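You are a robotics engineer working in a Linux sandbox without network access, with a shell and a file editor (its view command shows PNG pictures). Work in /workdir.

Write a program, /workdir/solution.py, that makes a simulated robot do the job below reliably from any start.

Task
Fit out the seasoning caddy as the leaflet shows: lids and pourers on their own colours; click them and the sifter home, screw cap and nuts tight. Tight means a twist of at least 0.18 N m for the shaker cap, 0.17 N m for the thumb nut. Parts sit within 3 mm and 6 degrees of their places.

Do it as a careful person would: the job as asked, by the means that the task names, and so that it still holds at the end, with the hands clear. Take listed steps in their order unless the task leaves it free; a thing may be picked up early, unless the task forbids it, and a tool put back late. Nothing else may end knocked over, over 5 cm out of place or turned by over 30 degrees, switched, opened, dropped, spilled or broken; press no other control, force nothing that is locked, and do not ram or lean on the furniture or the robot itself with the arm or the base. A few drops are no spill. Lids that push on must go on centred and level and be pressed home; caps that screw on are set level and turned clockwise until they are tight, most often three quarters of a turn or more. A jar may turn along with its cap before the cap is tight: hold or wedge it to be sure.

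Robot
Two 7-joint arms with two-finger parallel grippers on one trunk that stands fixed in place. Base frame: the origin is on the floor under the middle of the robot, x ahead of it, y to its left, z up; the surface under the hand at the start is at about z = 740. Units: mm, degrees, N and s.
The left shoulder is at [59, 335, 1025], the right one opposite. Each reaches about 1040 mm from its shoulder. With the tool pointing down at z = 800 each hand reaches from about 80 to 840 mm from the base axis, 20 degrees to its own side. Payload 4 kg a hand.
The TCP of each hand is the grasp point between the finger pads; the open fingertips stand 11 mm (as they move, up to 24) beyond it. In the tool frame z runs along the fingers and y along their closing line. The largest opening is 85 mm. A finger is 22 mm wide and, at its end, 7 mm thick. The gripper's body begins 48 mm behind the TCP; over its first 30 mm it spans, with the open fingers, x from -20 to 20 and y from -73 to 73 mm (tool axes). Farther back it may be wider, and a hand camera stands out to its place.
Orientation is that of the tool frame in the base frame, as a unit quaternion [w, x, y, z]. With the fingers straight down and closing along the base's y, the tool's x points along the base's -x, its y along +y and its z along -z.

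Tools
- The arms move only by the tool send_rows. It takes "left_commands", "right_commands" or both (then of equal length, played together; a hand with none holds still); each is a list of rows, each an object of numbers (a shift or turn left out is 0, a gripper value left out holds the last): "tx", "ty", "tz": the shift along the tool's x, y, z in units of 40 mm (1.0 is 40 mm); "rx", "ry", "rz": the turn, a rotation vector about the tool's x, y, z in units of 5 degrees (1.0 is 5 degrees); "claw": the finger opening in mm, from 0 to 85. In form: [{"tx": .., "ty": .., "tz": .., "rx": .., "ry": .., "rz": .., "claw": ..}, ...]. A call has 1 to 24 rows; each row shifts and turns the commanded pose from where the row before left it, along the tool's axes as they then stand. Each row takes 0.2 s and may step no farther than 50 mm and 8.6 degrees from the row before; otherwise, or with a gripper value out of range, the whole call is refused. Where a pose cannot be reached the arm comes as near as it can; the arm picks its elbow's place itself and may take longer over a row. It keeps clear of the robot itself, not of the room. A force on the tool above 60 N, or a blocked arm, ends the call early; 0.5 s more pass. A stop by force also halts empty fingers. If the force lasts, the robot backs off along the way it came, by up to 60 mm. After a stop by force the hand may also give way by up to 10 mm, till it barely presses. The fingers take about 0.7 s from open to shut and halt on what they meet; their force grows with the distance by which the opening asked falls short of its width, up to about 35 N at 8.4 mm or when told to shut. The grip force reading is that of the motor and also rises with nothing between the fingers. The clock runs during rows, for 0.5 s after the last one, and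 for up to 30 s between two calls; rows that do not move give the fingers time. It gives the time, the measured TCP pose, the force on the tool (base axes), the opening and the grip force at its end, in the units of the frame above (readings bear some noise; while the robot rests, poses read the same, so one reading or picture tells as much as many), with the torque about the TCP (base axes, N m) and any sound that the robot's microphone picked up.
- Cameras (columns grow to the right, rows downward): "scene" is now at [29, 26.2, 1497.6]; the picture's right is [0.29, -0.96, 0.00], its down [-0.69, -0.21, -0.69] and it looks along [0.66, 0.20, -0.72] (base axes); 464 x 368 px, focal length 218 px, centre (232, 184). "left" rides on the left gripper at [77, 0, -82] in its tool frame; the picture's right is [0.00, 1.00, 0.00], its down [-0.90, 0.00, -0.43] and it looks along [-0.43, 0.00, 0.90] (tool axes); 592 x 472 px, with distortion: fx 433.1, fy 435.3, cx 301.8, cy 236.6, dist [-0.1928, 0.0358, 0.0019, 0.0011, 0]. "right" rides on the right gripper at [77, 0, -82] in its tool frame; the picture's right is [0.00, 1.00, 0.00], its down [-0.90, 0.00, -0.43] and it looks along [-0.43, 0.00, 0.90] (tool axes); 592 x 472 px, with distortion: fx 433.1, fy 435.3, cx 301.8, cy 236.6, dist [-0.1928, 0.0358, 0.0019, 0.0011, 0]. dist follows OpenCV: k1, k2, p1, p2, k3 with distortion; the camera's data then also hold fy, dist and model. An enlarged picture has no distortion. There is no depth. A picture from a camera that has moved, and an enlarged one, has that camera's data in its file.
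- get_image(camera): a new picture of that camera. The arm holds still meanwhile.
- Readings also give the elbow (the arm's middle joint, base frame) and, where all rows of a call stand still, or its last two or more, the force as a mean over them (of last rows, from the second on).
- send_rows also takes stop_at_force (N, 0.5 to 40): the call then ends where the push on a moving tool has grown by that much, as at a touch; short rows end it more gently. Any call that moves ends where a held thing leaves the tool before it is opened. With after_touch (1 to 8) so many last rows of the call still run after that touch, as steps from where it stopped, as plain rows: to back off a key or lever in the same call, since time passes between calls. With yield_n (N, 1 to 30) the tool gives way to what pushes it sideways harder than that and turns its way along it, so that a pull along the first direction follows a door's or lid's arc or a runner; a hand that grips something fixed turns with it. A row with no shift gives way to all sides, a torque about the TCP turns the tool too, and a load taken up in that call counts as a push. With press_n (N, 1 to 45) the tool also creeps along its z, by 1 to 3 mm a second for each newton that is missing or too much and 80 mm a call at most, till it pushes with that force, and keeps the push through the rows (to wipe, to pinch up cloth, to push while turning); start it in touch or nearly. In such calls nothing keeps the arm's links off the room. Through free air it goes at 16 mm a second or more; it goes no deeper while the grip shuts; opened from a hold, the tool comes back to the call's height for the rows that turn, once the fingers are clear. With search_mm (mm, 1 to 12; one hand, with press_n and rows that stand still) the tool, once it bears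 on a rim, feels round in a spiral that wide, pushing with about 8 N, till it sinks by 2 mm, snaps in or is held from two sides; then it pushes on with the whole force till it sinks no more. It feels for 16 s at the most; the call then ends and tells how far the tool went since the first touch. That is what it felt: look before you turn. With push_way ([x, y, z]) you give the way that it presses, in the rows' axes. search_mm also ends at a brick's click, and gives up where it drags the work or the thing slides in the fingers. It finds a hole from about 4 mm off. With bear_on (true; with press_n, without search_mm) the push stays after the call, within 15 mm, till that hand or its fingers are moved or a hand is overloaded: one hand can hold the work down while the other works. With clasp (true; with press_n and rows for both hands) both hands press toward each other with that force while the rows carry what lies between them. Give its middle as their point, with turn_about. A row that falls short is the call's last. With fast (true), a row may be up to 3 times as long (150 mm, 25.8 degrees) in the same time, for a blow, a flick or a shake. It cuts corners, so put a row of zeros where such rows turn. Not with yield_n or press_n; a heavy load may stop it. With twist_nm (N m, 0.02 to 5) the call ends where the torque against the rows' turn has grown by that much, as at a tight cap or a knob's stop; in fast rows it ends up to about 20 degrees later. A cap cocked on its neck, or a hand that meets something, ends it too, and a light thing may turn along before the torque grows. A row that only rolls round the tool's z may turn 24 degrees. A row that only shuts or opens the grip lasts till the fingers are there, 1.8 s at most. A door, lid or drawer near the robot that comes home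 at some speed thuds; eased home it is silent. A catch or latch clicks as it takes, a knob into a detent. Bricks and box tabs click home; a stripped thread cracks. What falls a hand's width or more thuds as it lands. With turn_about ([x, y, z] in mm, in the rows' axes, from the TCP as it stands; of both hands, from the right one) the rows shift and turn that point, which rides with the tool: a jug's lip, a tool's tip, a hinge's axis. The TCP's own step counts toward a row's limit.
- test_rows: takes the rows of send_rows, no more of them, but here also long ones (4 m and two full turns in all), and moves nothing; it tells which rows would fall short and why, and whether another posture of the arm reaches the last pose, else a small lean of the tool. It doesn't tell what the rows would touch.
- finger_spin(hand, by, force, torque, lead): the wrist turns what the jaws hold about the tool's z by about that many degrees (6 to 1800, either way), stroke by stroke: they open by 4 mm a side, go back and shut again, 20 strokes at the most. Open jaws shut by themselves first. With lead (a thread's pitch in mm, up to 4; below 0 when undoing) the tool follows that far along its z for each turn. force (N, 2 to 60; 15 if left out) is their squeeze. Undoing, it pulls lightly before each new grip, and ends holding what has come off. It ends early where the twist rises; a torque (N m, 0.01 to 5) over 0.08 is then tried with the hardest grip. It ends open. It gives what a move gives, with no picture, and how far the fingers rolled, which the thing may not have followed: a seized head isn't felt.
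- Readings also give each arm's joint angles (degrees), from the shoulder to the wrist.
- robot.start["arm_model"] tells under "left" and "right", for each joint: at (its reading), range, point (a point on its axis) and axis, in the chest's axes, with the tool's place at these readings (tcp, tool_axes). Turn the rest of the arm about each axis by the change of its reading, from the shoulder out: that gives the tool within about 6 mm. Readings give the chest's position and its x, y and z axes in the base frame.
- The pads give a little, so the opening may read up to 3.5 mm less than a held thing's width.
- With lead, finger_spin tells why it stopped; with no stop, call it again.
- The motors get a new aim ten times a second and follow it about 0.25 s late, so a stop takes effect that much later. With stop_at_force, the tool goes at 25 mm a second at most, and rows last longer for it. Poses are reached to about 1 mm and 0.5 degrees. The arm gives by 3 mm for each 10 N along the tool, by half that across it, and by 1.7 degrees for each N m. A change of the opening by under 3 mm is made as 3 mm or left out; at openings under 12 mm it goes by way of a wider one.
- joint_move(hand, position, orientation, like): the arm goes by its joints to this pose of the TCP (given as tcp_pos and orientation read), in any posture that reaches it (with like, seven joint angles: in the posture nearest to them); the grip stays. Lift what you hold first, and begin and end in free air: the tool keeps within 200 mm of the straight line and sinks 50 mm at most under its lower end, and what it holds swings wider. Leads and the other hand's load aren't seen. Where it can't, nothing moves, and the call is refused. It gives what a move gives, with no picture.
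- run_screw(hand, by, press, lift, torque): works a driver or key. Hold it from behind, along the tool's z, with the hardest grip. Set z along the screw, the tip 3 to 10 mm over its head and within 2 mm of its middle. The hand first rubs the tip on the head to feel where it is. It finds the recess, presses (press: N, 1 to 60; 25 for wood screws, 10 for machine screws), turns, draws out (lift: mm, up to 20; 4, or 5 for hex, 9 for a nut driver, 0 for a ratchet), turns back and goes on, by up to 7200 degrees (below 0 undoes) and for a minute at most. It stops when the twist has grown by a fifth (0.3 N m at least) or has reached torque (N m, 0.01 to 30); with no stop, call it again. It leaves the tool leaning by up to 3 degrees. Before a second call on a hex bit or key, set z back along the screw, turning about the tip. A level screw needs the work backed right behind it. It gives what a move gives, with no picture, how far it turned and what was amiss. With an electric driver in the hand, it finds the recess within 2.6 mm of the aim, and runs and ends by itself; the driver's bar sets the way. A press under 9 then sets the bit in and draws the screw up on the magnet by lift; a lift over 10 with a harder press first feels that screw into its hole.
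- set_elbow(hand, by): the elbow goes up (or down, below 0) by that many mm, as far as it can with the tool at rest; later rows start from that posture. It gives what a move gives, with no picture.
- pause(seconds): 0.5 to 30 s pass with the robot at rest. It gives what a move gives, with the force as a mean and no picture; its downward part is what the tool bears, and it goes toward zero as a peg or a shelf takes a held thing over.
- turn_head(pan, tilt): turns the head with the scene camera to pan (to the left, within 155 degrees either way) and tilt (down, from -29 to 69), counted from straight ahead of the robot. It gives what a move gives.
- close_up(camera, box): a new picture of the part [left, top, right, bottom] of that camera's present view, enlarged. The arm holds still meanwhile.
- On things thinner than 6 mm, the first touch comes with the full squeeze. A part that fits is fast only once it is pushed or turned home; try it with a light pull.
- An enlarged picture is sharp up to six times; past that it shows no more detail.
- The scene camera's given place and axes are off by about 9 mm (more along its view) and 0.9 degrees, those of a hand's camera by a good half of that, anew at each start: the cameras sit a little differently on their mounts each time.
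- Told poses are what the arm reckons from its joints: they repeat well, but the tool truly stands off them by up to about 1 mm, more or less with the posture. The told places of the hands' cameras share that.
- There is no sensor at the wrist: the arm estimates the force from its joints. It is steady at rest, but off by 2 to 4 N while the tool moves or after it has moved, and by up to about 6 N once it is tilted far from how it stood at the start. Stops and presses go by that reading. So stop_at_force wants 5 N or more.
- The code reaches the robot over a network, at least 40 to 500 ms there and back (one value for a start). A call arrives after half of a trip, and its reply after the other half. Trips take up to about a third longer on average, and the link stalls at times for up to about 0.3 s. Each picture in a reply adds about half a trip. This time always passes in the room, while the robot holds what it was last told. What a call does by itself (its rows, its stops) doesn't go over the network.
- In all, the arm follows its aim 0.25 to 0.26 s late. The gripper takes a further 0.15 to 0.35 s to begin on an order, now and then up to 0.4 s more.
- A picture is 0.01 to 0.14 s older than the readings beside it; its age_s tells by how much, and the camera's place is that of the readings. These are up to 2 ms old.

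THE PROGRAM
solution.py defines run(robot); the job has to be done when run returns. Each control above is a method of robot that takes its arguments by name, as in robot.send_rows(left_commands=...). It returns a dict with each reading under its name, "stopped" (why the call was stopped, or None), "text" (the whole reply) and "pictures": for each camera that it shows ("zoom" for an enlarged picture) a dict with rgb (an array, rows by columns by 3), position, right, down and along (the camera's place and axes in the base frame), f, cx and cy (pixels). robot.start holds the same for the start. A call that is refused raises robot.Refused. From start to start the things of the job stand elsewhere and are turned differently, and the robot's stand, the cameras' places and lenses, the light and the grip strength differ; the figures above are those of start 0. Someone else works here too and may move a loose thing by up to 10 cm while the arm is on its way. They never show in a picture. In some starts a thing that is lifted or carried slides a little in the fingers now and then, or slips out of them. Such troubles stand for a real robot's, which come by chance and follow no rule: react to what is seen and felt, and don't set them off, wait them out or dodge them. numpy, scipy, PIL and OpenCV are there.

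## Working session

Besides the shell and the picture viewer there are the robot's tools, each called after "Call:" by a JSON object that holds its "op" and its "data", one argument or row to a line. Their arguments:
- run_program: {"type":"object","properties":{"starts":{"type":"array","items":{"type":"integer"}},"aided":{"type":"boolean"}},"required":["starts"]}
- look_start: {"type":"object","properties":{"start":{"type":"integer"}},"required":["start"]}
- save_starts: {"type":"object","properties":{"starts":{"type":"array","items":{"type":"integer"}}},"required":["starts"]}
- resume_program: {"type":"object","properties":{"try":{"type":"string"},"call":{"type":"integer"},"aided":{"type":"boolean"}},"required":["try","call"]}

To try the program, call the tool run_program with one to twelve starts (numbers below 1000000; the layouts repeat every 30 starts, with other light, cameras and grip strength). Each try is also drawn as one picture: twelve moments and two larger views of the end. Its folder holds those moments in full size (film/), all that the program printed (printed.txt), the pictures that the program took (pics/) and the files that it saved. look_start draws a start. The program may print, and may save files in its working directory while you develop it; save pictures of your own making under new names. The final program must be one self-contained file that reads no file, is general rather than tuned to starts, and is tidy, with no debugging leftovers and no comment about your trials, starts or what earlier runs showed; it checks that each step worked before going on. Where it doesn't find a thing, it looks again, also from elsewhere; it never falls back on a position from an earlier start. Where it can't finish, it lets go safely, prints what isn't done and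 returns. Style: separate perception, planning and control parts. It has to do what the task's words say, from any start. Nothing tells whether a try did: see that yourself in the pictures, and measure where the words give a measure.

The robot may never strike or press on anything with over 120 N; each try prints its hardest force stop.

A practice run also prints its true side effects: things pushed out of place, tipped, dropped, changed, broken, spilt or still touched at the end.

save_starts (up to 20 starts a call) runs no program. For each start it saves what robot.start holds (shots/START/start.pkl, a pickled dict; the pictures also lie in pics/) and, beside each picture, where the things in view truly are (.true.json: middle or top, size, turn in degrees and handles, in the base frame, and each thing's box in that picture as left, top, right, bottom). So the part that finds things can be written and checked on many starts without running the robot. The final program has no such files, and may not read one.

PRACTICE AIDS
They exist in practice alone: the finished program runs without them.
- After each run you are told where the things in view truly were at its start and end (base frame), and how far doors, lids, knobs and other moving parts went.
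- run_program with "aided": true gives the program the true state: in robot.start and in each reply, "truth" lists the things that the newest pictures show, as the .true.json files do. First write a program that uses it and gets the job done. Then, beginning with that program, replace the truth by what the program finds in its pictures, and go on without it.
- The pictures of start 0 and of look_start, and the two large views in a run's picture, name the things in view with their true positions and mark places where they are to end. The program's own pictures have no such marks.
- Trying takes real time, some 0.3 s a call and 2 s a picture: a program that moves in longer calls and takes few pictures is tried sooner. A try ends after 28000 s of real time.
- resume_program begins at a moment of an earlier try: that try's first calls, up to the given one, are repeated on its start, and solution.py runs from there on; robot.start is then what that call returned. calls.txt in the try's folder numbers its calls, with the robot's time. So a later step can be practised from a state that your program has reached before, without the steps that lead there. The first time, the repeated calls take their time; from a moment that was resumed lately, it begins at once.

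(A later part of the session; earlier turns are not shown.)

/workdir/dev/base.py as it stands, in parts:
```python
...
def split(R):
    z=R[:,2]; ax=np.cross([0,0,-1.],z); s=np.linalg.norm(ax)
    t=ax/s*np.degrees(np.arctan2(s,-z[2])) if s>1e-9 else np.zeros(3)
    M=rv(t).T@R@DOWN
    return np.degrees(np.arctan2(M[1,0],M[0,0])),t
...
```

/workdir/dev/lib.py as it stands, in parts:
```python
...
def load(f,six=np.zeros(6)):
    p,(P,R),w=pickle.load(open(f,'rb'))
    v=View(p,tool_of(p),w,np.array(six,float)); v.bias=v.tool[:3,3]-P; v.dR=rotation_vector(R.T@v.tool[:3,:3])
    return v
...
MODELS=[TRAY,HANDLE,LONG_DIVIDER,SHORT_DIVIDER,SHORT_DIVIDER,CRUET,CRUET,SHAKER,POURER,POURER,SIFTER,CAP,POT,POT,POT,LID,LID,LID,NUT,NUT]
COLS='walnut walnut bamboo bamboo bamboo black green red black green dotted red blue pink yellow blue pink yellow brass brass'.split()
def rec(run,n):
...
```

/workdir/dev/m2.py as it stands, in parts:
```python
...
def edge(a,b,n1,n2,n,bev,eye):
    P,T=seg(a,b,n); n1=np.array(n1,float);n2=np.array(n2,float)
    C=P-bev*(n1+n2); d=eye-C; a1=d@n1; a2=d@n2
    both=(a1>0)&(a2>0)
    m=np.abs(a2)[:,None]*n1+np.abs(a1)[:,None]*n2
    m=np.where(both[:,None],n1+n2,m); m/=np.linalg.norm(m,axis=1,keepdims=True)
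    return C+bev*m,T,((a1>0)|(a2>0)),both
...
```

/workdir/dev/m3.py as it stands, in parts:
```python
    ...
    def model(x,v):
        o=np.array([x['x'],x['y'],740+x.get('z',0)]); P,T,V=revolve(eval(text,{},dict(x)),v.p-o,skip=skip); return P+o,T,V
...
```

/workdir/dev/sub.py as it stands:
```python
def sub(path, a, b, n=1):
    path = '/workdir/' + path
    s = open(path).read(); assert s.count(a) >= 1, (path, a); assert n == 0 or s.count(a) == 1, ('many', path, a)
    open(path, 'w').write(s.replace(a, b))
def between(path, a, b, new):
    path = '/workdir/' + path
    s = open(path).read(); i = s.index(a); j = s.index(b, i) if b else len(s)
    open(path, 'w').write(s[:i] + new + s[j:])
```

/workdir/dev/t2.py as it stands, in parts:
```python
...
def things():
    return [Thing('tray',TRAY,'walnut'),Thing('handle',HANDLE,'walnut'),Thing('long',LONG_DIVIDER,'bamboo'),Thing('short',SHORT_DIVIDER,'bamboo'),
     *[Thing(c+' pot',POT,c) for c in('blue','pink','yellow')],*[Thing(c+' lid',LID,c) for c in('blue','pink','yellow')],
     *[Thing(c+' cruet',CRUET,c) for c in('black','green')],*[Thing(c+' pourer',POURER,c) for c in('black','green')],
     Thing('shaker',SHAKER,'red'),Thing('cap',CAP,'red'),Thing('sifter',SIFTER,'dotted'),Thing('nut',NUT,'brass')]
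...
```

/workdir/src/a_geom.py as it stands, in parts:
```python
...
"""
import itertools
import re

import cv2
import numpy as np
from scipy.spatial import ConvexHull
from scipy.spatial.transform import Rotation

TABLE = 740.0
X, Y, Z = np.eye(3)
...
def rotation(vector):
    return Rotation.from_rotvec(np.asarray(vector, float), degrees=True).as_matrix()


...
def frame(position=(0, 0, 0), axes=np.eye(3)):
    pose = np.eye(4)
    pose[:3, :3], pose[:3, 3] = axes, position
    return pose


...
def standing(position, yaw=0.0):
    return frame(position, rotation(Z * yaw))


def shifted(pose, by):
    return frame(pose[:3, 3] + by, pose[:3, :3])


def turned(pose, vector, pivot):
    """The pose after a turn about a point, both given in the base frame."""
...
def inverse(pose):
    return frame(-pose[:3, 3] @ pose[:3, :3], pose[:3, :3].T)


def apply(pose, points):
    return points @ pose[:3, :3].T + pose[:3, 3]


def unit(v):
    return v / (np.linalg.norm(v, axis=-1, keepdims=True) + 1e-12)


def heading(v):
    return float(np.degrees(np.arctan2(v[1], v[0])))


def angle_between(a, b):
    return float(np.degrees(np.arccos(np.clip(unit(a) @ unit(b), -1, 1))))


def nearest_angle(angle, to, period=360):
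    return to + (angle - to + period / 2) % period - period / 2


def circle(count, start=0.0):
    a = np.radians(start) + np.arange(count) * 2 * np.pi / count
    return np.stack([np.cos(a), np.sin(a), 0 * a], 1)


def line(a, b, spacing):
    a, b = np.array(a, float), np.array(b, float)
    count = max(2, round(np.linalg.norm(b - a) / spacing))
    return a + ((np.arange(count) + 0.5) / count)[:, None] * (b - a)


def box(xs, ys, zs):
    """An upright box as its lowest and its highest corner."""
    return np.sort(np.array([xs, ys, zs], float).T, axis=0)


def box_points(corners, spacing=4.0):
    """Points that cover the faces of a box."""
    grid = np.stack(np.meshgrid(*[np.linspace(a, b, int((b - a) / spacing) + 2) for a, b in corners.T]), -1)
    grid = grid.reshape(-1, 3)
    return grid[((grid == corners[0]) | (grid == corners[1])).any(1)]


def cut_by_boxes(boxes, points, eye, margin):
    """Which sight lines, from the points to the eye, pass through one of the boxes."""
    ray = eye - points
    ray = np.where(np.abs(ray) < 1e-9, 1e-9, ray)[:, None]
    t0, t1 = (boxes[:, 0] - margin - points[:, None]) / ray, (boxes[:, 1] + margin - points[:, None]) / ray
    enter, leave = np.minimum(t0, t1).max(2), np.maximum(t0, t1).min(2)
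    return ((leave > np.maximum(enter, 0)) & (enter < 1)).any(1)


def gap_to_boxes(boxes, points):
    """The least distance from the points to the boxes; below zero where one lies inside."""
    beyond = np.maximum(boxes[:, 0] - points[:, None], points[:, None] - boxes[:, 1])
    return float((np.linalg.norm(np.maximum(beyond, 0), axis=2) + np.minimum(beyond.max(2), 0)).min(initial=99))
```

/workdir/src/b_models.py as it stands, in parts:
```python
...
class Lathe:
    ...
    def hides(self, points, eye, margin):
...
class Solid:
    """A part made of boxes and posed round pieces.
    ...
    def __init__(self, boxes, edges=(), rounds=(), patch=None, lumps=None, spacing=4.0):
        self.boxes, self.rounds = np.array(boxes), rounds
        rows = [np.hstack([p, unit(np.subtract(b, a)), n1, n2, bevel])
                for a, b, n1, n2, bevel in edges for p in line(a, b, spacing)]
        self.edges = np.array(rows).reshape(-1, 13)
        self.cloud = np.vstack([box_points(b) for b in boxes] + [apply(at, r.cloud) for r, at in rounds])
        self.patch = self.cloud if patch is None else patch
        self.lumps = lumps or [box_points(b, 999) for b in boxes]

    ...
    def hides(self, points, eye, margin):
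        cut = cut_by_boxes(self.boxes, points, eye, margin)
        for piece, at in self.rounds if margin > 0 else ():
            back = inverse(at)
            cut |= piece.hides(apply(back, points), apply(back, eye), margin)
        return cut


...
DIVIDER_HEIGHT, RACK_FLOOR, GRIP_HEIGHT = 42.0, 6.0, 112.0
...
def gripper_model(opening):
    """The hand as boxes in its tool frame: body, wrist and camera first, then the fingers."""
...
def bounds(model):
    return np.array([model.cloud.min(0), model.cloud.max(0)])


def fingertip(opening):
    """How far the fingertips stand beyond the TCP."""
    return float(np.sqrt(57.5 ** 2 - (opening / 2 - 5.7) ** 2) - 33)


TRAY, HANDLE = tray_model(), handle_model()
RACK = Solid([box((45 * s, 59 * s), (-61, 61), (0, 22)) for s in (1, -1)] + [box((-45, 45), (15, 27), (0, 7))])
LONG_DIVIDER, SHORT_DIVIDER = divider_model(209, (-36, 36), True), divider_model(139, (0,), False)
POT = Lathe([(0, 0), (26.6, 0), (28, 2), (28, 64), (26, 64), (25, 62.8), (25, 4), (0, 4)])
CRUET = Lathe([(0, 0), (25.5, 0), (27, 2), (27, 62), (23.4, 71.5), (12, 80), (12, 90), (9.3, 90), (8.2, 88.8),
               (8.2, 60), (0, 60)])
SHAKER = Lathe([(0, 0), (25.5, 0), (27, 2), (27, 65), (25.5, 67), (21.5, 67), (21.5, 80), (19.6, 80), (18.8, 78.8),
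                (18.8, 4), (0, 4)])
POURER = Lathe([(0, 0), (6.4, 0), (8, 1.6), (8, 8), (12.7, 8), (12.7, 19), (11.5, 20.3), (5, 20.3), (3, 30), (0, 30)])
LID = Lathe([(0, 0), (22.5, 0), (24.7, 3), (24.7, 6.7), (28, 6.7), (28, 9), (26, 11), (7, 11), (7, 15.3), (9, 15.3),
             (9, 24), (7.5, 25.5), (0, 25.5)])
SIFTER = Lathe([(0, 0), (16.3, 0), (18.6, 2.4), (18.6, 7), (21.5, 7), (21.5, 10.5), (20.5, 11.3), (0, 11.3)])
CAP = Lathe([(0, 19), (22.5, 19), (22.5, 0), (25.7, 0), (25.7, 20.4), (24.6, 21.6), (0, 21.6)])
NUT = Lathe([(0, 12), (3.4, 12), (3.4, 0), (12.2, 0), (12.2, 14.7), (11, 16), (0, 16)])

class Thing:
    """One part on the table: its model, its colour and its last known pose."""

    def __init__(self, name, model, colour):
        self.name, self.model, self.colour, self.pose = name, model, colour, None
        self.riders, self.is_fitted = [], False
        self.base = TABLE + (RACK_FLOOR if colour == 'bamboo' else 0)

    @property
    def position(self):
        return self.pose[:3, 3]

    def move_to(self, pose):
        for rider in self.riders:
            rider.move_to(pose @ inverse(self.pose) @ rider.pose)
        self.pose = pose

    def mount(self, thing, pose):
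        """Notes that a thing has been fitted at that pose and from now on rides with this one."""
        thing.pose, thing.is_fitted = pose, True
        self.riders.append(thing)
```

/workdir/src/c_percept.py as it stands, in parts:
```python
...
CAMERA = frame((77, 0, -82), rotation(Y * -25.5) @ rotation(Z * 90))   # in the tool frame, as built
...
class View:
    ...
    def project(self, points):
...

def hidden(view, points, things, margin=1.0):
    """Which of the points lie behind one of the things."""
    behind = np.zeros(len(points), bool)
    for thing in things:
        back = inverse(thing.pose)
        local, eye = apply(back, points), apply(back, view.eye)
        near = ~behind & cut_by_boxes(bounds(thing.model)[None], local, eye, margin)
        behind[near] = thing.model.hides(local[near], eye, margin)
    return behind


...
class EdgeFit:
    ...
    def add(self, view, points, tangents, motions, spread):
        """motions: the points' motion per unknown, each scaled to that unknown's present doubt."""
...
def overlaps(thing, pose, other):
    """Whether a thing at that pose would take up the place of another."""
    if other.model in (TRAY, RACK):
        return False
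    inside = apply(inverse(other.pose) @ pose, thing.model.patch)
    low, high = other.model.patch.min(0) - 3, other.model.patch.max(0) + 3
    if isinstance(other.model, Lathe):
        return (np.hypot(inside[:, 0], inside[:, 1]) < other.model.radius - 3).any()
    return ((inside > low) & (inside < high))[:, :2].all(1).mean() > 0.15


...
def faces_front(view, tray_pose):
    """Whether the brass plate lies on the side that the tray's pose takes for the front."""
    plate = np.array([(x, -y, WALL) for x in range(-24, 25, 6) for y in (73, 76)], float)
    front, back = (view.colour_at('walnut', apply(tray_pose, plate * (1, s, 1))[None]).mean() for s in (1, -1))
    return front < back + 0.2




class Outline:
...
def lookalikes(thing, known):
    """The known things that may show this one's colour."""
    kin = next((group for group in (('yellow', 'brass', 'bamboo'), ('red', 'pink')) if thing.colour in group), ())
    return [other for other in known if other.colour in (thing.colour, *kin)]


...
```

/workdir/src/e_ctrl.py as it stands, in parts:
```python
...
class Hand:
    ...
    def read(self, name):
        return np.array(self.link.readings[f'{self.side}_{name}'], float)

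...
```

```bash
cd /workdir; cat > dev/t9.py <<'E'
import pickle,cv2,numpy as np
ims=[]
for s in (0,3,4,8,9,10,14,17):
    p=pickle.load(open(f'shots/{s}/start.pkl','rb'))['pictures']['scene']
    ys,xs=np.meshgrid(np.arange(950,-650,-4.),np.arange(1200,250,-4.))
    P=np.stack([xs,ys,xs*0+740],-1)-p['position']; R=np.array([p['right'],p['down'],p['along']]); q=P@R.T
    uv=(q[...,:2]/q[...,2:]*p['f']+(p['cx'],p['cy'])).astype(np.float32)
    im=cv2.remap(p['rgb'][...,::-1].copy(),uv,None,cv2.INTER_LINEAR)
    f=lambda x,y:(int((950-y)/4),int((1200-x)/4))
    cv2.rectangle(im,f(470,620),f(760,-280),(0,0,255),1); cv2.line(im,f(850,600),f(850,-200),(255,0,0),1); cv2.putText(im,str(s),(4,16),0,.6,(0,0,255),2)
    ims.append(im)
cv2.imwrite('tmp/a.png',np.vstack([np.hstack(ims[i:i+4]) for i in (0,4)]))
E
python3 dev/t9.py
```

```text
(no output)
```

View /workdir/tmp/a.png

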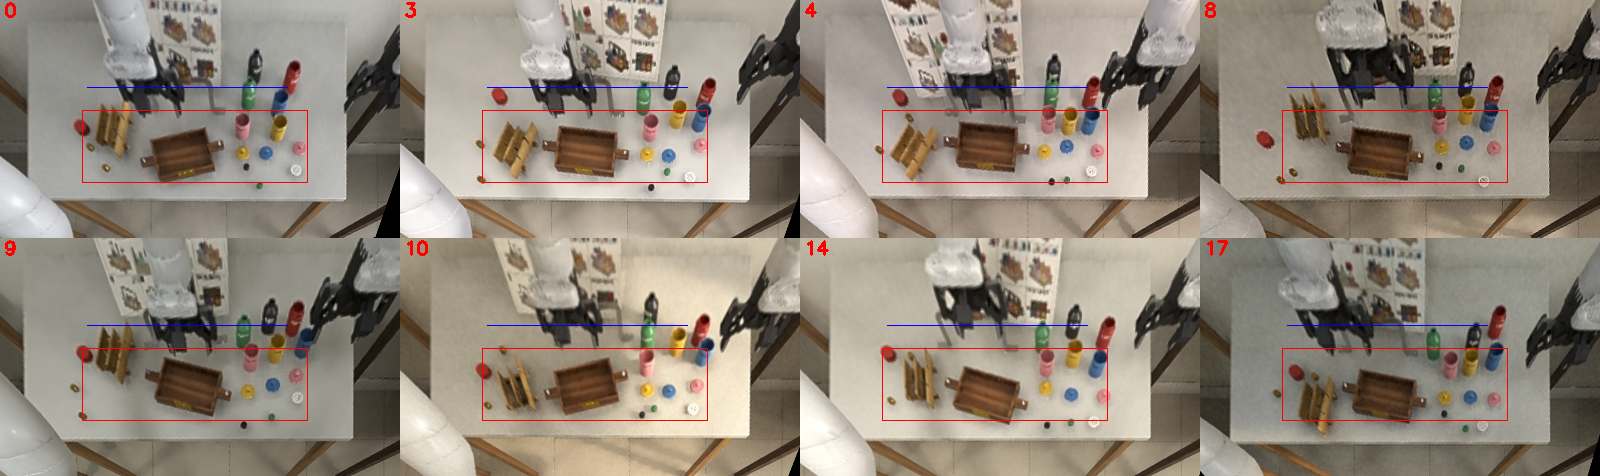

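```bash
cd /workdir; python3 - <<'E'
exec(open('dev/sub.py').read())
sub('src/a_geom.py','''import itertools
import re

import cv2
import numpy as np
from scipy.spatial import ConvexHull
''','''import itertools
import re
from collections import namedtuple

import cv2
import numpy as np
from scipy.sparse import csgraph
from scipy.spatial import ConvexHull, KDTree
''')
between('src/a_geom.py','def cut_by_boxes','def gap_to_boxes','''def spans_in_boxes(boxes, points, rays, margin):
    """Where rays that start at the points enter and leave each box, in multiples of the ray."""
    rays = np.where(np.abs(rays) < 1e-9, 1e-9, rays)[:, None]
    t0, t1 = (boxes[:, 0] - margin - points[:, None]) / rays, (boxes[:, 1] + margin - points[:, None]) / rays
    return np.minimum(t0, t1).max(2), np.maximum(t0, t1).min(2)


def cut_by_boxes(boxes, points, eye, margin):
    """Which sight lines, from the points to the eye, pass through one of the boxes."""
    enter, leave = spans_in_boxes(boxes, points, eye - points, margin)
    return ((leave > np.maximum(enter, 0)) & (enter < 1)).any(1)


''')
sub('src/a_geom.py','''def box_points(''','''def corners_of(boxes):
    return np.array([corner for low_high in boxes for corner in itertools.product(*low_high.T)])


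def box_points(''')
sub('src/a_geom.py','''def nearest_angle(''','''def swing(a, b):
    """The rotation vector of the least turn that takes one direction to another."""
    return unit(np.cross(a, b + 1e-6 * X)) * angle_between(a, b)


def nearest_angle(''')
sub('src/b_models.py',"lumps or [box_points(b, 999) for b in boxes]","lumps or [corners_of([b]) for b in boxes]")
sub('src/b_models.py','''LONG_DIVIDER, SHORT_DIVIDER =''','''LEAFLET = Solid([box((85, 95), (-130, 330), (0, 250))], spacing=10.0)   # room to leave it, seen from the handle
LONG_DIVIDER, SHORT_DIVIDER =''')
sub('src/b_models.py',"self.cloud = np.vstack([box_points(b) for b in boxes]","self.cloud = np.vstack([box_points(b, max(spacing, 4)) for b in boxes]")
between('src/b_models.py','class Thing:',None,'''class Thing:
    """One part on the table: its model, its colour and its last known pose."""

    def __init__(self, name, model, colour):
        self.name, self.model, self.colour, self.pose = name, model, colour, None
        self.base = TABLE + (RACK_FLOOR if colour == 'bamboo' else 0)      # the height that it stands at
        self.is_lost = False
        self.carrier, self.riders = None, []                               # what it is fitted to, and the reverse

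    @property
    def position(self):
        return self.pose[:3, 3]

    @property
    def middle(self):
        return apply(self.pose, bounds(self.model).mean(0))

    @property
    def is_upright(self):
        return self.pose[2, 2] > 0.9999

    def move_to(self, pose):
        for rider in self.riders:
            rider.move_to(pose @ inverse(self.pose) @ rider.pose)
        self.pose = pose

    def mount_on(self, carrier):
        self.carrier = carrier
        carrier.riders.append(self)

    def unmount(self):
        if self.carrier:
            self.carrier.riders.remove(self)
        self.carrier = None


''')
E
cat > src/d_plan.py <<'E'
# ====================================================================== planning: the arms' ways

DOWN = np.diag([-1.0, 1.0, -1.0])
SHOULDER = {'left': np.array([59.0, 335.0, 1025.0]), 'right': np.array([59.0, -335.0, 1025.0])}
UPPER_ARM, FOREARM, WRIST = 421.0, 315.0, 309.0        # the last from the wrist to the TCP
OTHER = {'left': 'right', 'right': 'left'}


def pointing(yaw, lean=0.0):
    """Tool axes: down, turned by yaw, and leaning so that the camera comes on top."""
    return rotation(Z * yaw) @ rotation(Y * lean) @ DOWN


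def bearing(side, position):
    return heading(position[:2] - SHOULDER[side][:2])


def nearest_side(position):
    return min(SHOULDER, key=lambda side: np.linalg.norm(SHOULDER[side][:2] - position[:2]))


def easy_yaw(side, position):
    """The tool's yaw at which the arm's last joint is halfway between its stops."""
    return bearing(side, position) + (165 if side == 'left' else -165)


def coordinates(side, pose):
    """A tool pose as its position, its yaw (counted between the last joint's stops) and its tilt's x and y."""
    tilt = swing(-Z, pose[:3, 2])
    yaw = heading((rotation(tilt).T @ pose[:3, :3] @ DOWN)[:, 0])
    return np.array([*pose[:3, 3], nearest_angle(yaw, easy_yaw(side, pose[:3, 3])), *tilt[:2]])


def pose_at(six):
    return frame(six[:3], rotation((*six[4:], 0)) @ pointing(six[3]))


def awkwardness(side, pose):
    """How far the arm's last joint is from its middle."""
    return abs(coordinates(side, pose)[3] - easy_yaw(side, pose[:3, 3]))


def reaches(side, pose):
    """Whether an arm, with its elbow up, gets to a pose with some room left in its joints."""
    span = pose[:3, 3] - WRIST * pose[:3, 2] - SHOULDER[side]
    length = np.linalg.norm(span)
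    if not 280 < length < 712:
        return False
    along = (UPPER_ARM ** 2 - FOREARM ** 2 + length ** 2) / (2 * length)
    elbow = along * unit(span) + np.sqrt(UPPER_ARM ** 2 - along ** 2) * unit(Z - span * span[2] / length ** 2)
    return angle_between(span - elbow, pose[:3, 2]) < 108 and awkwardness(side, pose) < 150


def paced(waypoints, step, turn_step):
    """Coordinates at an even pace through waypoints, without the first."""
    change = np.diff(waypoints, axis=0)
    turn = np.abs(change[:, 3]) + np.linalg.norm(change[:, 4:], axis=1)
    time = np.cumsum([0, *np.maximum(np.linalg.norm(change[:, :3], axis=1) / step, turn / turn_step) + 1e-9])
    ticks = np.linspace(0, time[-1], max(int(np.ceil(time[-1] - 1e-6)), 1) + 1)[1:]
    return np.stack([np.interp(ticks, time, column) for column in np.transpose(waypoints)], 1)


def path(side, poses, step, turn_step=8.0):
    """Poses along straight moves through the given ones, without the first."""
    return [pose_at(six) for six in paced([coordinates(side, pose) for pose in poses], step, turn_step)]


def backed_off(pose, by):
    return shifted(pose, -by * pose[:3, 2])


def camera_toward(point, distance, axes):
    """The hand's pose with these axes from which its camera looks at a point."""
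    return frame(point - axes @ (CAMERA[:3, 3] + distance * CAMERA[:3, 2]), axes)


def camera_over(side, spot, height):
    """The hand's pose from which its camera looks down on a spot: straight, unless that is out of reach."""
    poses = [camera_toward(np.array([spot[0], spot[1], TABLE]), height, pointing(bearing(side, spot) + 180, lean))
             for lean in (25.5, 33, 40, 50)]
    return next((pose for pose in poses if reaches(side, pose)), poses[-1])


def obstacle_points(things):
    return np.vstack([np.zeros((0, 3))] + [apply(thing.pose, thing.model.cloud) for thing in things])


def clearance(boxes, pose, points):
    """The gap between boxes that ride with a pose and the points; gaps over 20 count as 20."""
    local = apply(inverse(pose), points)
    close = ((local > boxes[:, 0].min(0) - 20) & (local < boxes[:, 1].max(0) + 20)).all(1)
    return min(gap_to_boxes(boxes, local[close]), 20.0)


def lift_needed(boxes, pose, points, margin=14.0):
    """How far boxes that ride with a pose have to rise to pass over the points and the table."""
    corners = apply(pose, corners_of(boxes))
    under = ((points > corners.min(0) - 2 * margin) & (points < corners.max(0) + 2 * margin))[:, :2].all(1)
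    enter, leave = spans_in_boxes(boxes, apply(inverse(pose), points[under]), -pose[None, 2, :3], margin)
    return max(leave[leave > enter].max(initial=-np.inf), TABLE + margin - corners[:, 2].min())


class Ground:
    """The part of the table that the things were found on, as a grid."""

    PITCH = 15.0

    def __init__(self, things):
        places = np.array([thing.position[:2] for thing in things])
        self.low, high = places.min(0) - (10, 90), places.max(0) + (0, 90)
        self.nodes = np.stack(np.meshgrid(*map(np.arange, self.low, high, [self.PITCH] * 2)), -1).reshape(-1, 2)
        self.links = KDTree(self.nodes).sparse_distance_matrix(KDTree(self.nodes), 1.5 * self.PITCH).tocsr()

    def room(self, points):
        """For each node the distance to the nearest thing."""
        return KDTree(points[:, :2]).query(self.nodes)[0]

    def track(self, start, goal, points):
        """A way between two spots that passes over free table where it can, and keeps off the front edge."""
        cost = 1 + np.clip(40 - self.room(points), 0, 30) / 6 + np.clip(self.low[0] + 40 - self.nodes[:, 0], 0, 40) / 15
        first, node = KDTree(self.nodes).query([start, goal])[1]
        before = csgraph.dijkstra(self.links.multiply(cost), indices=first, return_predecessors=True)[1]
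        track = [goal]
        while node != first and before[node] != first:
            node = before[node]
            track.append(self.nodes[node])
        track = np.array([start, *reversed(track)])
        for _ in range(4):
            track[1:-1] = (track[:-2] + track[1:-1] + track[2:]) / 3
        return track

    def free_spots(self, points, near, count=6):
        """Roomy places on the table, apart from each other and not far from `near`, the best first."""
        worth = np.minimum(self.room(points), 100) - np.linalg.norm(self.nodes - near[:2], axis=1) / 12
        worth[(self.nodes[:, 0] < self.low[0] + 40) | (np.linalg.norm(self.nodes - SHOULDER['left'][:2], axis=1) > 720)] = -np.inf
        spots = []
        for _ in range(count):
            spots.append(np.array([*self.nodes[worth.argmax()], TABLE]))
            worth[np.linalg.norm(self.nodes - spots[-1][:2], axis=1) < 90] = -np.inf
        return spots


def route(side, start, goal, bodies, points, track=None):
    """Three legs, up, across and down, that take a hand over everything. Each is a list of poses.

    bodies: the hand and its load, each as boxes and their pose in the tool frame.
    track: a way across the table for the last of the bodies, along which it stays low.
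    """
    ends = np.array([coordinates(side, start), coordinates(side, goal)])
    if track is None:
        way = np.vstack([ends[:1], paced(ends, 15, 8)])
    else:
        done = np.cumsum([0, *np.linalg.norm(np.diff(track, axis=0), axis=1) + 1e-6])
        share = np.linspace(0, 1, max(len(track), len(paced(ends, 15, 8)) + 1))
        way = ends[0] + share[:, None] * (ends[1] - ends[0])
        on_track = np.stack([np.interp(share, done / done[-1], column) for column in track.T], 1)
        way[:, :2] += on_track - np.array([(pose_at(six) @ bodies[-1][1])[:2, 3] for six in way])
    least = way[:, 2] + [max(lift_needed(boxes, pose_at(six) @ at, points) for boxes, at in bodies) for six in way]
    least = np.maximum(least, way[:, 2] if track is None else -np.inf)
    least[[0, -1]] = np.maximum(least[[0, -1]], ends[:, 2])
    apart = np.abs(np.subtract.outer(*[np.arange(len(way))] * 2))
    way[:, 2] = (least - 12 * np.maximum(apart - 2, 0)).max(1)
    across = [pose_at(six) for six in way]
    return across[:1], across, [goal]


def viewpoints(side, spot, distance, things, count=5):
    """Poses from which a hand's camera sees a spot from sides that differ as much as they can."""
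    points, hand = obstacle_points(things), gripper_model(85)
    poses = [camera_toward(spot, distance, pointing(bearing(side, spot) + 180 + yaw, lean))
             for lean in (25.5, 52, 0, 40) for yaw in (0, -35, 35, -65, 65, -100, 100)]
    poses = [pose for pose in poses if reaches(side, pose) and lift_needed(hand, pose, points) < 0]
    sights = [(pose @ CAMERA)[:3, 3] - spot for pose in poses]
    blocked = [hidden(spot + sight, spot[None] + 25 * unit(sight), things)[0] for sight in sights]
    picked = [0] if poses else []
    while len(picked) < min(count, len(poses)):
        apart = [min(angle_between(sight, sights[index]) for index in picked) for sight in sights]
        picked.append(int(np.argmax(np.where(blocked, 0.2, 1) * apart)))
    return sorted((poses[index] for index in picked), key=lambda pose: coordinates(side, pose)[3])


# ====================================================================== planning: grips

Grasp = namedtuple('Grasp', 'side pose width')             # pose: the tool's, in the frame of the part

# for each model: its width between the pads, and the least height of the fingertips over its foot
GRIPS = {POT: (56, 45), CRUET: (54, 45), SHAKER: (54, 45), POURER: (25.4, 8.5), LID: (18, 12.5), SIFTER: (43, 6),
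         CAP: (51.4, 9), NUT: (24.4, 7), LONG_DIVIDER: (6, 22), SHORT_DIVIDER: (6, 22), HANDLE: (22, 99)}

# for each round model: the heights at which it can be pinched across, and its width there
WAISTS = {POT: ((20, 56), (34, 56), (48, 56)), CRUET: ((22, 54), (36, 54), (50, 54), (85, 24)),
          SHAKER: ((22, 54), (36, 54), (52, 54), (74, 43)), POURER: ((14, 25.4),), LID: ((19.6, 18), (8, 56)),
          SIFTER: ((9, 43),), CAP: ((11, 51.4),), NUT: ((8, 24.4),)}


def usual_grasps(model, lean):
    """The tool's poses, in an upright part's frame, for a grip from above with that lean."""
    width, lowest = GRIPS[model]
    if model is HANDLE:
        ways = [rotation(X * lean * sign) @ DOWN for sign in (1, -1)]
        return [frame(Z * GRIP_HEIGHT - axes[:, 2] * (fingertip(width) - 14), axes) for axes in ways]
    ways = [pointing(0, lean * sign) for sign in ((1,) if isinstance(model, Lathe) else (1, -1))]
    spot = Z * (lowest + 12 * np.cos(np.radians(lean)) + 11 * np.sin(np.radians(lean))) - X * 22 * (model is SHORT_DIVIDER)
    return [frame(spot - axes[:, 2] * (fingertip(width) - 12), axes) for axes in ways]


def plan_transfer(thing, goal, points, sides, leans):
    """The most upright and roomy way to take a standing thing to its goal.

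    Returns the grasp and the goal, turned about its own axis to suit, or None if there is no way.
    """
    width = GRIPS[thing.model][0]
    yaws = [standing((0, 0, 0), yaw) for yaw in range(0, 360, 10 if isinstance(thing.model, Lathe) else 180)]

    def room(side, pose, margin):
        if not all(reaches(side, shifted(pose, Z * up)) for up in (0, 150 if thing.model is HANDLE else 100)):
            return -99
        near = points[(np.linalg.norm(points[:, :2] - pose[:2, 3], axis=1) < 160) & (points[:, 2] > pose[2, 3] - 45)]
        return min(clearance(gripper_model(min(width + margin, 85)), pose, near), 10) - awkwardness(side, pose) / 60

    best, best_worth = None, -np.inf
    for lean, side in itertools.product(leans, sides):
        if best_worth > 13 - lean / 3:
            break
        for grasp in usual_grasps(thing.model, lean):
            at_pick, at_place = ([room(side, pose @ yaw @ grasp, margin) for yaw in yaws]
                                 for pose, margin in ((thing.pose, 16), (goal, 10)))
            least = min(max(at_pick), max(at_place))
            worth = least + 0.2 * (max(at_pick) + max(at_place)) - lean / 3
            if least > -2 and worth > best_worth:
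                pick, place = yaws[np.argmax(at_pick)], yaws[np.argmax(at_place)]
                best, best_worth = (Grasp(side, pick @ grasp, width), goal @ place @ inverse(pick)), worth
    return best


def plan_hold(jar, points):
    """The right hand's pose for holding a jar from the side, under its cap and over the dividers."""
    def worth(pose):
        poses = [backed_off(pose, back) for back in (0, 20, 45, 70)]
        if not all(reaches('right', at) for at in poses):
            return -99
        gaps = [clearance(gripper_model(66), at, points) for at in poses]
        return min(gaps) + 0.1 * min(gaps[2:]) + angle_between(-Z, pose[:3, 2]) / 10

    ways = [pointing(yaw, lean) for yaw in range(190, 280, 5) for lean in (70, 75, 80)]
    best = max((frame(jar.position + Z * 60 - axes[:, 2] * 9, axes) for axes in ways), key=worth)
    return best if worth(best) > 7 else None


def plan_upright(spot, opening, points):
    """The left hand's upright pose at a spot that has the most room."""
    poses = [frame(spot, pointing(bearing('left', spot) + turn)) for turn in range(90, 271, 10)]
    return max(poses, key=lambda pose: min(clearance(gripper_model(opening), pose, points), 10)
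               - awkwardness('left', pose) / 100)


def pinches(model):
    """Where a part can be pinched, each as a point, the closing line and the width there."""
    if isinstance(model, Lathe):
        ends = [(way * 16 + Z * 32, Z * sign, 64) for way in circle(12) for sign in (1, -1)] if model is POT else []
        return ends + [(Z * height, way, width) for height, width in WAISTS[model] for way in circle(24)]
    if model is HANDLE:
        return [(Z * GRIP_HEIGHT, way, 22) for way in np.roll(circle(24), 1, axis=1)]
    places = (-80, -56, -18, 0, 18, 56, 80) if model is LONG_DIVIDER else (-58, -40, -18, 18, 40, 58)
    return [pinch for x in places for sign in (1, -1)
            for pinch in (((x, 0, 10), Y * sign, 6), ((x, 0, 32), Y * sign, 6), ((x, 0, 21), Z * sign, 42))]


def swept_fingers(width):
    """The hand's boxes while it shuts on something of that width."""
    return np.vstack([gripper_model(width + 1)[4:], gripper_model(min(width + 14, 85))])


Rescue = namedtuple('Rescue', 'pick rest meeting taker', defaults=(None, None))


class RescuePlanner:
    """Finds ways to stand a fallen thing up on free table, or to bring it a step closer to that.

    A Rescue has the grasp to pick it by and the pose to leave it in. Where one hand can't turn it
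    far enough, it also has the thing's pose at which the hands meet, and the grasp of the second.
    """

    def __init__(self, thing, points, spots):
        self.thing, self.model, self.points, self.spots = thing, thing.model, points, spots
        poses, widths, worth = [], [], []
        turns = Rotation.from_rotvec(np.outer(range(0, 360, 15), Y), degrees=True).as_matrix()
        for point, closing, width in pinches(self.model):
            across = unit(np.cross(closing, X if self.model is HANDLE or abs(closing[2]) > 0.9 else Z))
            off_centre = np.linalg.norm(point - bounds(self.model).mean(0))
            for axes, bite in itertools.product(np.stack([across, closing, np.cross(across, closing)], 1) @ turns, (2, 6, 11)):
                poses.append(frame(point - axes[:, 2] * (fingertip(width) - bite), axes))
                widths.append(width)
                worth.append(bite / 2 - off_centre / 12)
        self.poses, self.widths, self.worth = np.array(poses), np.array(widths), np.array(worth)
        outlines = {width: corners_of(swept_fingers(width)) for width in set(widths)}
        self.outlines = np.array([outlines[width] for width in widths])
        self.at_pick = self.ease(thing.pose @ self.poses)
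        self.upright = self.ease(shifted(self.poses, Z * TABLE))

    def ease(self, tools):
        """For each grasp, at these tool poses: the higher, the more upright; -inf where the table is in the way."""
        lowest = np.einsum('nkj,nj->nk', self.outlines, tools[:, 2, :3]).min(1) + tools[:, 2, 3]
        lean = np.degrees(np.arccos(np.clip(-tools[:, 2, 2], -1, 1)))
        slope = np.abs(tools[:, 2, 1])
        return np.where((lowest > TABLE + 0.5) & (lean < 72), -(lean / 25) ** 2 - 3 * slope, -np.inf)

    def is_clear(self, index, pose, points):
        """Whether the hand can come to a grasp of the thing at that pose, and shut, without meeting the points."""
        tool, width = pose @ self.poses[index], self.widths[index]
        return clearance(swept_fingers(width), tool, points) > 1 and all(
            clearance(gripper_model(min(width + 14, 85)), backed_off(tool, back), points) > 1 for back in (15, 35, 60))

    def fits(self, index):
        """Whether a grasp touches the thing with the pads alone."""
        tool, cloud = self.poses[index], self.model.cloud
        return clearance(gripper_model(self.widths[index] + 2), tool, cloud) > 0.3 and all(
            clearance(gripper_model(self.widths[index] + 12), backed_off(tool, back), cloud) > 1 for back in (8, 20, 40))

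    def can_reach(self, side, index, pose):
        tool = pose @ self.poses[index]
        return all(reaches(side, at) for at in (tool, backed_off(tool, 70), shifted(tool, Z * 90)))

    def ranked(self, ease, limit):
        order = np.argsort(-(self.worth + ease))[:limit]
        return order[np.isfinite(ease[order])]

    def picks(self, ease):
        """The grasps that the thing can be picked by, in the order of their worth with that ease."""
        first = nearest_side(self.thing.position)
        for index in self.ranked(self.at_pick + ease, 1500):
            sides = [side for side in (first, OTHER[first]) if self.can_reach(side, index, self.thing.pose)]
            if sides and self.fits(index) and self.is_clear(index, self.thing.pose, self.points):
                for side in sides:
                    yield index, Grasp(side, self.poses[index], self.widths[index])

    def rest(self, index, side, attitudes):
        """A pose on a free spot, in one of the attitudes for that spot, that a hand can leave the thing in."""
        middle = bounds(self.model).mean(0)
        for spot in self.spots:
            poses = [frame(spot - (axes @ middle) * (1, 1, 0) - Z * (self.model.cloud @ axes[2]).min(), axes)
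                     for axes in attitudes(spot)]
            poses = [pose for pose in poses if self.can_reach(side, index, pose)]
            for pose in sorted(poses, key=lambda pose: awkwardness(side, pose @ self.poses[index])):
                if clearance(bounds(self.model)[None], pose, self.points) > 15 and self.is_clear(index, pose, self.points):
                    return pose
        return None

    def standing_rest(self, index, side):
        """Dividers are stood to point away from the robot, the handle across that."""
        yaws = range(0, 360, 20) if isinstance(self.model, Lathe) else np.add.outer((0, 180), (0, -20, 20, -40, 40)).ravel()
        return self.rest(index, side, lambda spot: [rotation(Z * (yaw + 90 * (self.model is HANDLE))) for yaw in yaws])

    def stand_up(self):
        for index, grasp in self.picks(self.upright):
            rest = self.standing_rest(index, grasp.side)
            if rest is not None:
                yield Rescue(grasp, rest)

    def lay_down(self):
        """Ways to lay the thing on its side, with its top toward the shoulder."""
        ups = unit(-self.poses[:, :3, 2] * ((1, 1, 0) if isinstance(self.model, Lathe) else Y) + 1e-6 * Y)
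        lying = np.stack([np.tile(-Z, (len(ups), 1)), np.cross(ups, -Z), ups], 1)
        tools = self.poses.copy()
        tools[:, :3] = lying @ self.poses[:, :3]
        tools[:, 2, 3] += TABLE - (ups @ np.vstack(self.model.lumps if isinstance(self.model, Lathe) else [self.model.cloud]).T).min(1)
        for index, grasp in self.picks(self.ease(tools)):
            rest = self.rest(index, grasp.side, lambda spot: [rotation(Z * (bearing(grasp.side, spot) + yaw)) @ lying[index]
                                                              for yaw in (0, -25, 25)])
            if rest is not None:
                yield Rescue(grasp, rest)

    def hand_over(self):
        takers = [index for index in self.ranked(self.upright - 20 * (self.poses[:, 2, 2] > -0.95), 60) if self.fits(index)]
        for _, grasp in itertools.islice(self.picks(0), 40):
            giver = apply(grasp.pose, np.vstack([box_points(b, 6) for b in swept_fingers(grasp.width)]))
            side = OTHER[grasp.side]
            for index in takers:
                taker = Grasp(side, self.poses[index], self.widths[index])
                if min(clearance(swept_fingers(taker.width), backed_off(taker.pose, back), giver) for back in (0, 25, 60)) > 6:
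                    meeting, rest = self.meeting(grasp, taker), self.standing_rest(index, side)
                    if meeting is not None and rest is not None:
                        yield Rescue(grasp, rest, meeting, taker)
                        break

    def meeting(self, *grasps):
        """The thing's pose in the air at which both hands reach their grasps, each from its own side."""
        left, right = (grasp.pose for grasp in sorted(grasps, key=lambda grasp: grasp.side))
        level = frame(axes=rotation(swing(right[:3, 2] - left[:3, 2], Y))) @ frame(-left[:3, 3])
        options = []
        for spot, roll in itertools.product([(520, y, TABLE + 200) for y in (0, 120, -120)], range(0, 360, 15)):
            pose = frame(spot, rotation(Y * roll)) @ level
            tools = [(grasp.side, backed_off(pose @ grasp.pose, back)) for grasp in grasps for back in (0, 70)]
            if all(reaches(*tool) and tool[1][2, 2] < 0.1 for tool in tools):
                options.append((max(awkwardness(*tool) + 200 * tool[1][2, 2] for tool in tools) + abs(spot[1]) / 4, roll, pose, tools))
        if not options:
            return None
        _, _, pose, tools = min(options, key=lambda option: option[:2])
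        bodies = [(gripper_model(85), tool) for _, tool in tools] + [(bounds(self.model)[None], pose)]
        return shifted(pose, Z * max(lift_needed(*body, self.points, 30) for body in bodies))

    def plans(self):
        """Plans of each kind, the simplest kind first."""
        lies_well = self.model not in (LID, SIFTER, LONG_DIVIDER, SHORT_DIVIDER)
        for kind in (self.stand_up, self.lay_down, self.hand_over) if lies_well else (self.stand_up, self.hand_over, self.lay_down):
            yield from itertools.islice(kind(), 6)


E
python3 - <<'E'
exec(open('/workdir/dev/sub.py').read())
sub('src/a_geom.py','''def shifted(pose, by):
    return frame(pose[:3, 3] + by, pose[:3, :3])
''','''def shifted(pose, by):
    moved = pose.copy()
    moved[..., :3, 3] += by
    return moved
''')
sub('src/c_percept.py','''def hidden(view, points, things, margin=1.0):
    """Which of the points lie behind one of the things."""''','''def hidden(eye, points, things, margin=1.0):
    """Which of the points lie behind one of the things."""''')
sub('src/c_percept.py','''        local, eye = apply(back, points), apply(back, view.eye)
        near = ~behind & cut_by_boxes(bounds(thing.model)[None], local, eye, margin)
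        behind[near] = thing.model.hides(local[near], eye, margin)''','''        local, local_eye = apply(back, points), apply(back, eye)
        near = ~behind & cut_by_boxes(bounds(thing.model)[None], local, local_eye, margin)
        behind[near] = thing.model.hides(local[near], local_eye, margin)''')
sub('src/c_percept.py','hidden(view, ','hidden(view.eye, ',0)
sub('src/c_percept.py',"if other.colour in (thing.colour, *kin)]","if other.colour in (thing.colour, 'printed', *kin)]")
sub('src/c_percept.py',"if other.model in (TRAY, RACK):","if other.model in (TRAY, RACK, LEAFLET):")
sub('src/c_percept.py','''    return front < back + 0.2



''','''    return front < back + 0.2

''')
E
cat > dev/t10.py <<'E'
exec(open('/workdir/dev/lib.py').read())
F=pickle.load(open('tmp/fallen.pkl','rb')); sel=[a for a in sys.argv[1:] if ':' in a]
for tag,(run,n,i,pose,rack) in F.items():
    if sel and tag not in sel: continue
    v=rec(run,n); th=v.things[i]; th.pose=pose; R=Thing('rack',RACK,'bamboo'); R.pose=rack
    cp=pickle.load(open('runs/%s/cp0.pkl'%{'025_start2':'023_start2','027_start7':'023_start7'}.get(run,run),'rb'))
    first=[Thing('',m,c) for m,c in zip(MODELS,COLS)]
    for t,p in zip(first,cp['poses']): t.pose=p
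    L=Thing('leaflet',LEAFLET,'printed'); L.pose=frame(first[1].position); G=Ground(first)
    known=[t for t in v.things if t.pose is not None and t is not th]+[R,L]; pts=obstacle_points(known)
    low=apply(pose,th.model.cloud)[:,2].min()-TABLE
    if low<2: th.pose=shifted(pose,-Z*low)
    t0=time.time(); P=RescuePlanner(th,pts,G.free_spots(pts,th.position)); p=next(P.plans(),None)
    s=f'{tag} {COLS[i]} {i} at {th.middle.round(0)} tilt {angle_between(pose[:3,2],Z):.0f}: '
    if p:
        lean=lambda T:round(angle_between(-Z,T[:3,2]))
        s+=f'{p.pick.side} w{p.pick.width:.0f} lean {lean(th.pose@p.pick.pose)} -> {"stand" if p.rest[2,2]>.99 else "lay"} {p.rest[:2,3].round(0)} lean {lean(p.rest@(p.taker or p.pick).pose)}'
        if p.taker: s+=f' MEET {p.meeting[:3,3].round(0)} w{p.taker.width} leans {lean(p.meeting@p.pick.pose)} {lean(p.meeting@p.taker.pose)}'
    print(s,'%.1fs'%(time.time()-t0))
E
python3 dev/t10.py
```

```text
2:18 black 8 at [651. 226. 761.] tilt 55: left w25 lean 40 -> stand [582. 678.] lean 15 0.1s
2:24 green 9 at [632. 159. 760.] tilt 88: left w25 lean 2 -> lay [522.  16.] lean 0 0.1s
2:30 dotted 10 at [522. -86. 746.] tilt 2: right w43 lean 2 -> stand [507. -12.] lean 0 0.0s
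2:36 brass 18 at [710. 441. 749.] tilt 3: left w24 lean 3 -> stand [582. 678.] lean 0 0.0s
2:42 brass 19 at [596. 354. 783.] tilt 1: left w24 lean 1 -> stand [567. 648.] lean 0 0.0s
2:48 red 11 at [761. 601. 751.] tilt 1: left w51 lean 14 -> stand [732. 588.] lean 15 0.0s
2:54 blue 15 at [578. -41. 753.] tilt 0: right w56 lean 0 -> stand [522. -87.] lean 0 0.2s
2:60 pink 16 at [592.  96. 787.] tilt 0: left w56 lean 0 -> stand [507. -57.] lean 0 0.1s
2:66 yellow 17 at [520. -34. 753.] tilt 0: right w56 lean 0 -> stand [522. -27.] lean 0 0.1s
2:72 pink 13 at [724. -63. 768.] tilt 90: left w56 lean 40 -> stand [552. -57.] lean 0 MEET [511.  29. 803.] w56 leans 62 62 4.5s
2:80 green 6 at [654. 144. 790.] tilt 64: right w54 lean 34 -> stand [507.   3.] lean 30 0.1s
2:86 black 5 at [697.  70. 768.] tilt 89: left w54 lean 44 -> stand [552. -42.] lean 45 0.1s
2:92 bamboo 4 at [629. 453. 792.] tilt 89: left w42 lean 1 -> lay [579. 666.] lean 0 51.4s
9:18 bamboo 2 at [616. 251. 777.] tilt 90: left w42 lean 0 -> lay [544. 748.] lean 0 26.5s
9:24 walnut 1 at [761. 188. 802.] tilt 0: left w22 lean 15 -> stand [760. 174.] lean 15 0.0s
9:30 red 7 at [ 892. -180.  767.] tilt 90:  1.6s
9:36 black 8 at [489.  22. 755.] tilt 1: left w25 lean 1 -> stand [490. 399.] lean 0 0.0s
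10:18 bamboo 2 at [622. 246. 773.] tilt 91: right w42 lean 26 -> stand [757. 436.] lean 15 MEET [525. -37. 838.] w6 leans 47 47 7.3s
10:24 walnut 1 at [751. 188. 802.] tilt 0: left w22 lean 15 -> stand [772. 241.] lean 15 0.0s
10:30 bamboo 4 at [559. 615. 755.] tilt 87: left w42 lean 9 -> lay [583. 710.] lean 0 55.0s
10:36 red 7 at [ 874. -196.  767.] tilt 90:  1.2s
10:42 black 8 at [524.   9. 756.] tilt 38: left w25 lean 23 -> stand [772. 241.] lean 15 0.0s
11:18 bamboo 2 at [631. 329. 779.] tilt 90: right w42 lean 45 -> stand [505. 681.] lean 0 MEET [526. -41. 828.] w6 leans 47 47 38.2s
11:24 walnut 1 at [789. 259. 753.] tilt 92:  0.1s
11:30 bamboo 4 at [644. 668. 745.] tilt 90: left w42 lean 0 -> stand [745. 126.] lean 15 MEET [535.  -3. 833.] w6 leans 47 47 1.3s
11:36 red 7 at [ 693. -173.  768.] tilt 92:  4.4s
11:42 black 8 at [445.  70. 757.] tilt 54: right w25 lean 24 -> stand [745. 126.] lean 30 0.0s
7:50 black 8 at [643. 325. 754.] tilt 69:  1.2s
7:60 green 9 at [583. 101. 755.] tilt 161:  3.3s
7:66 dotted 10 at [562. 195. 754.] tilt 170:  1.4s
7:72 brass 18 at [591. 138. 754.] tilt 176:  5.0s
7:78 red 11 at [567. 567. 759.] tilt 159: left w51 lean 39 -> lay [496. 545.] lean 30 0.0s
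7:84 blue 15 at [472. -30. 753.] tilt 1: right w56 lean 1 -> stand [ 485. -115.] lean 0 0.1s
7:90 pink 16 at [585. 208. 769.] tilt 24:  12.1s
7:96 yellow 17 at [592. -64. 755.] tilt 140: left w56 lean 22 -> lay [498. 622.] lean 30 0.5s
7:103 pink 13 at [567. 198. 807.] tilt 70: right w56 lean 26 -> stand [485. -10.] lean 45 0.2s
7:109 brass 19 at [702. 518. 752.] tilt 90: left w24 lean 0 -> lay [643. 620.] lean 0 0.0s
```

```bash
cd /workdir; python3 - <<'E'
exec(open('/workdir/dev/lib.py').read())
F=pickle.load(open('tmp/fallen.pkl','rb')); ims=[]
for tag in '9:30 10:36 11:24 11:36 2:72 7:50 7:60 7:66 7:72 7:90'.split():
    run,n,i,pose,rack=F[tag]; v=rec(run,n+1); th=v.things[i]; th.pose=pose
    u=v.project(th.middle); s=130 if i!=1 else 260
    M=np.array([[150/s,0,150-u[0]*150/s],[0,150/s,150-u[1]*150/s]])
    im=cv2.warpAffine(v.rgb[...,::-1].copy(),M,(300,300),flags=cv2.INTER_CUBIC); cv2.putText(im,tag,(4,16),0,0.55,(0,0,255),2); ims.append(im)
cv2.imwrite('tmp/a.png',np.vstack([np.hstack(ims[i:i+5]) for i in (0,5)]))
E
```

```text
(no output)
```

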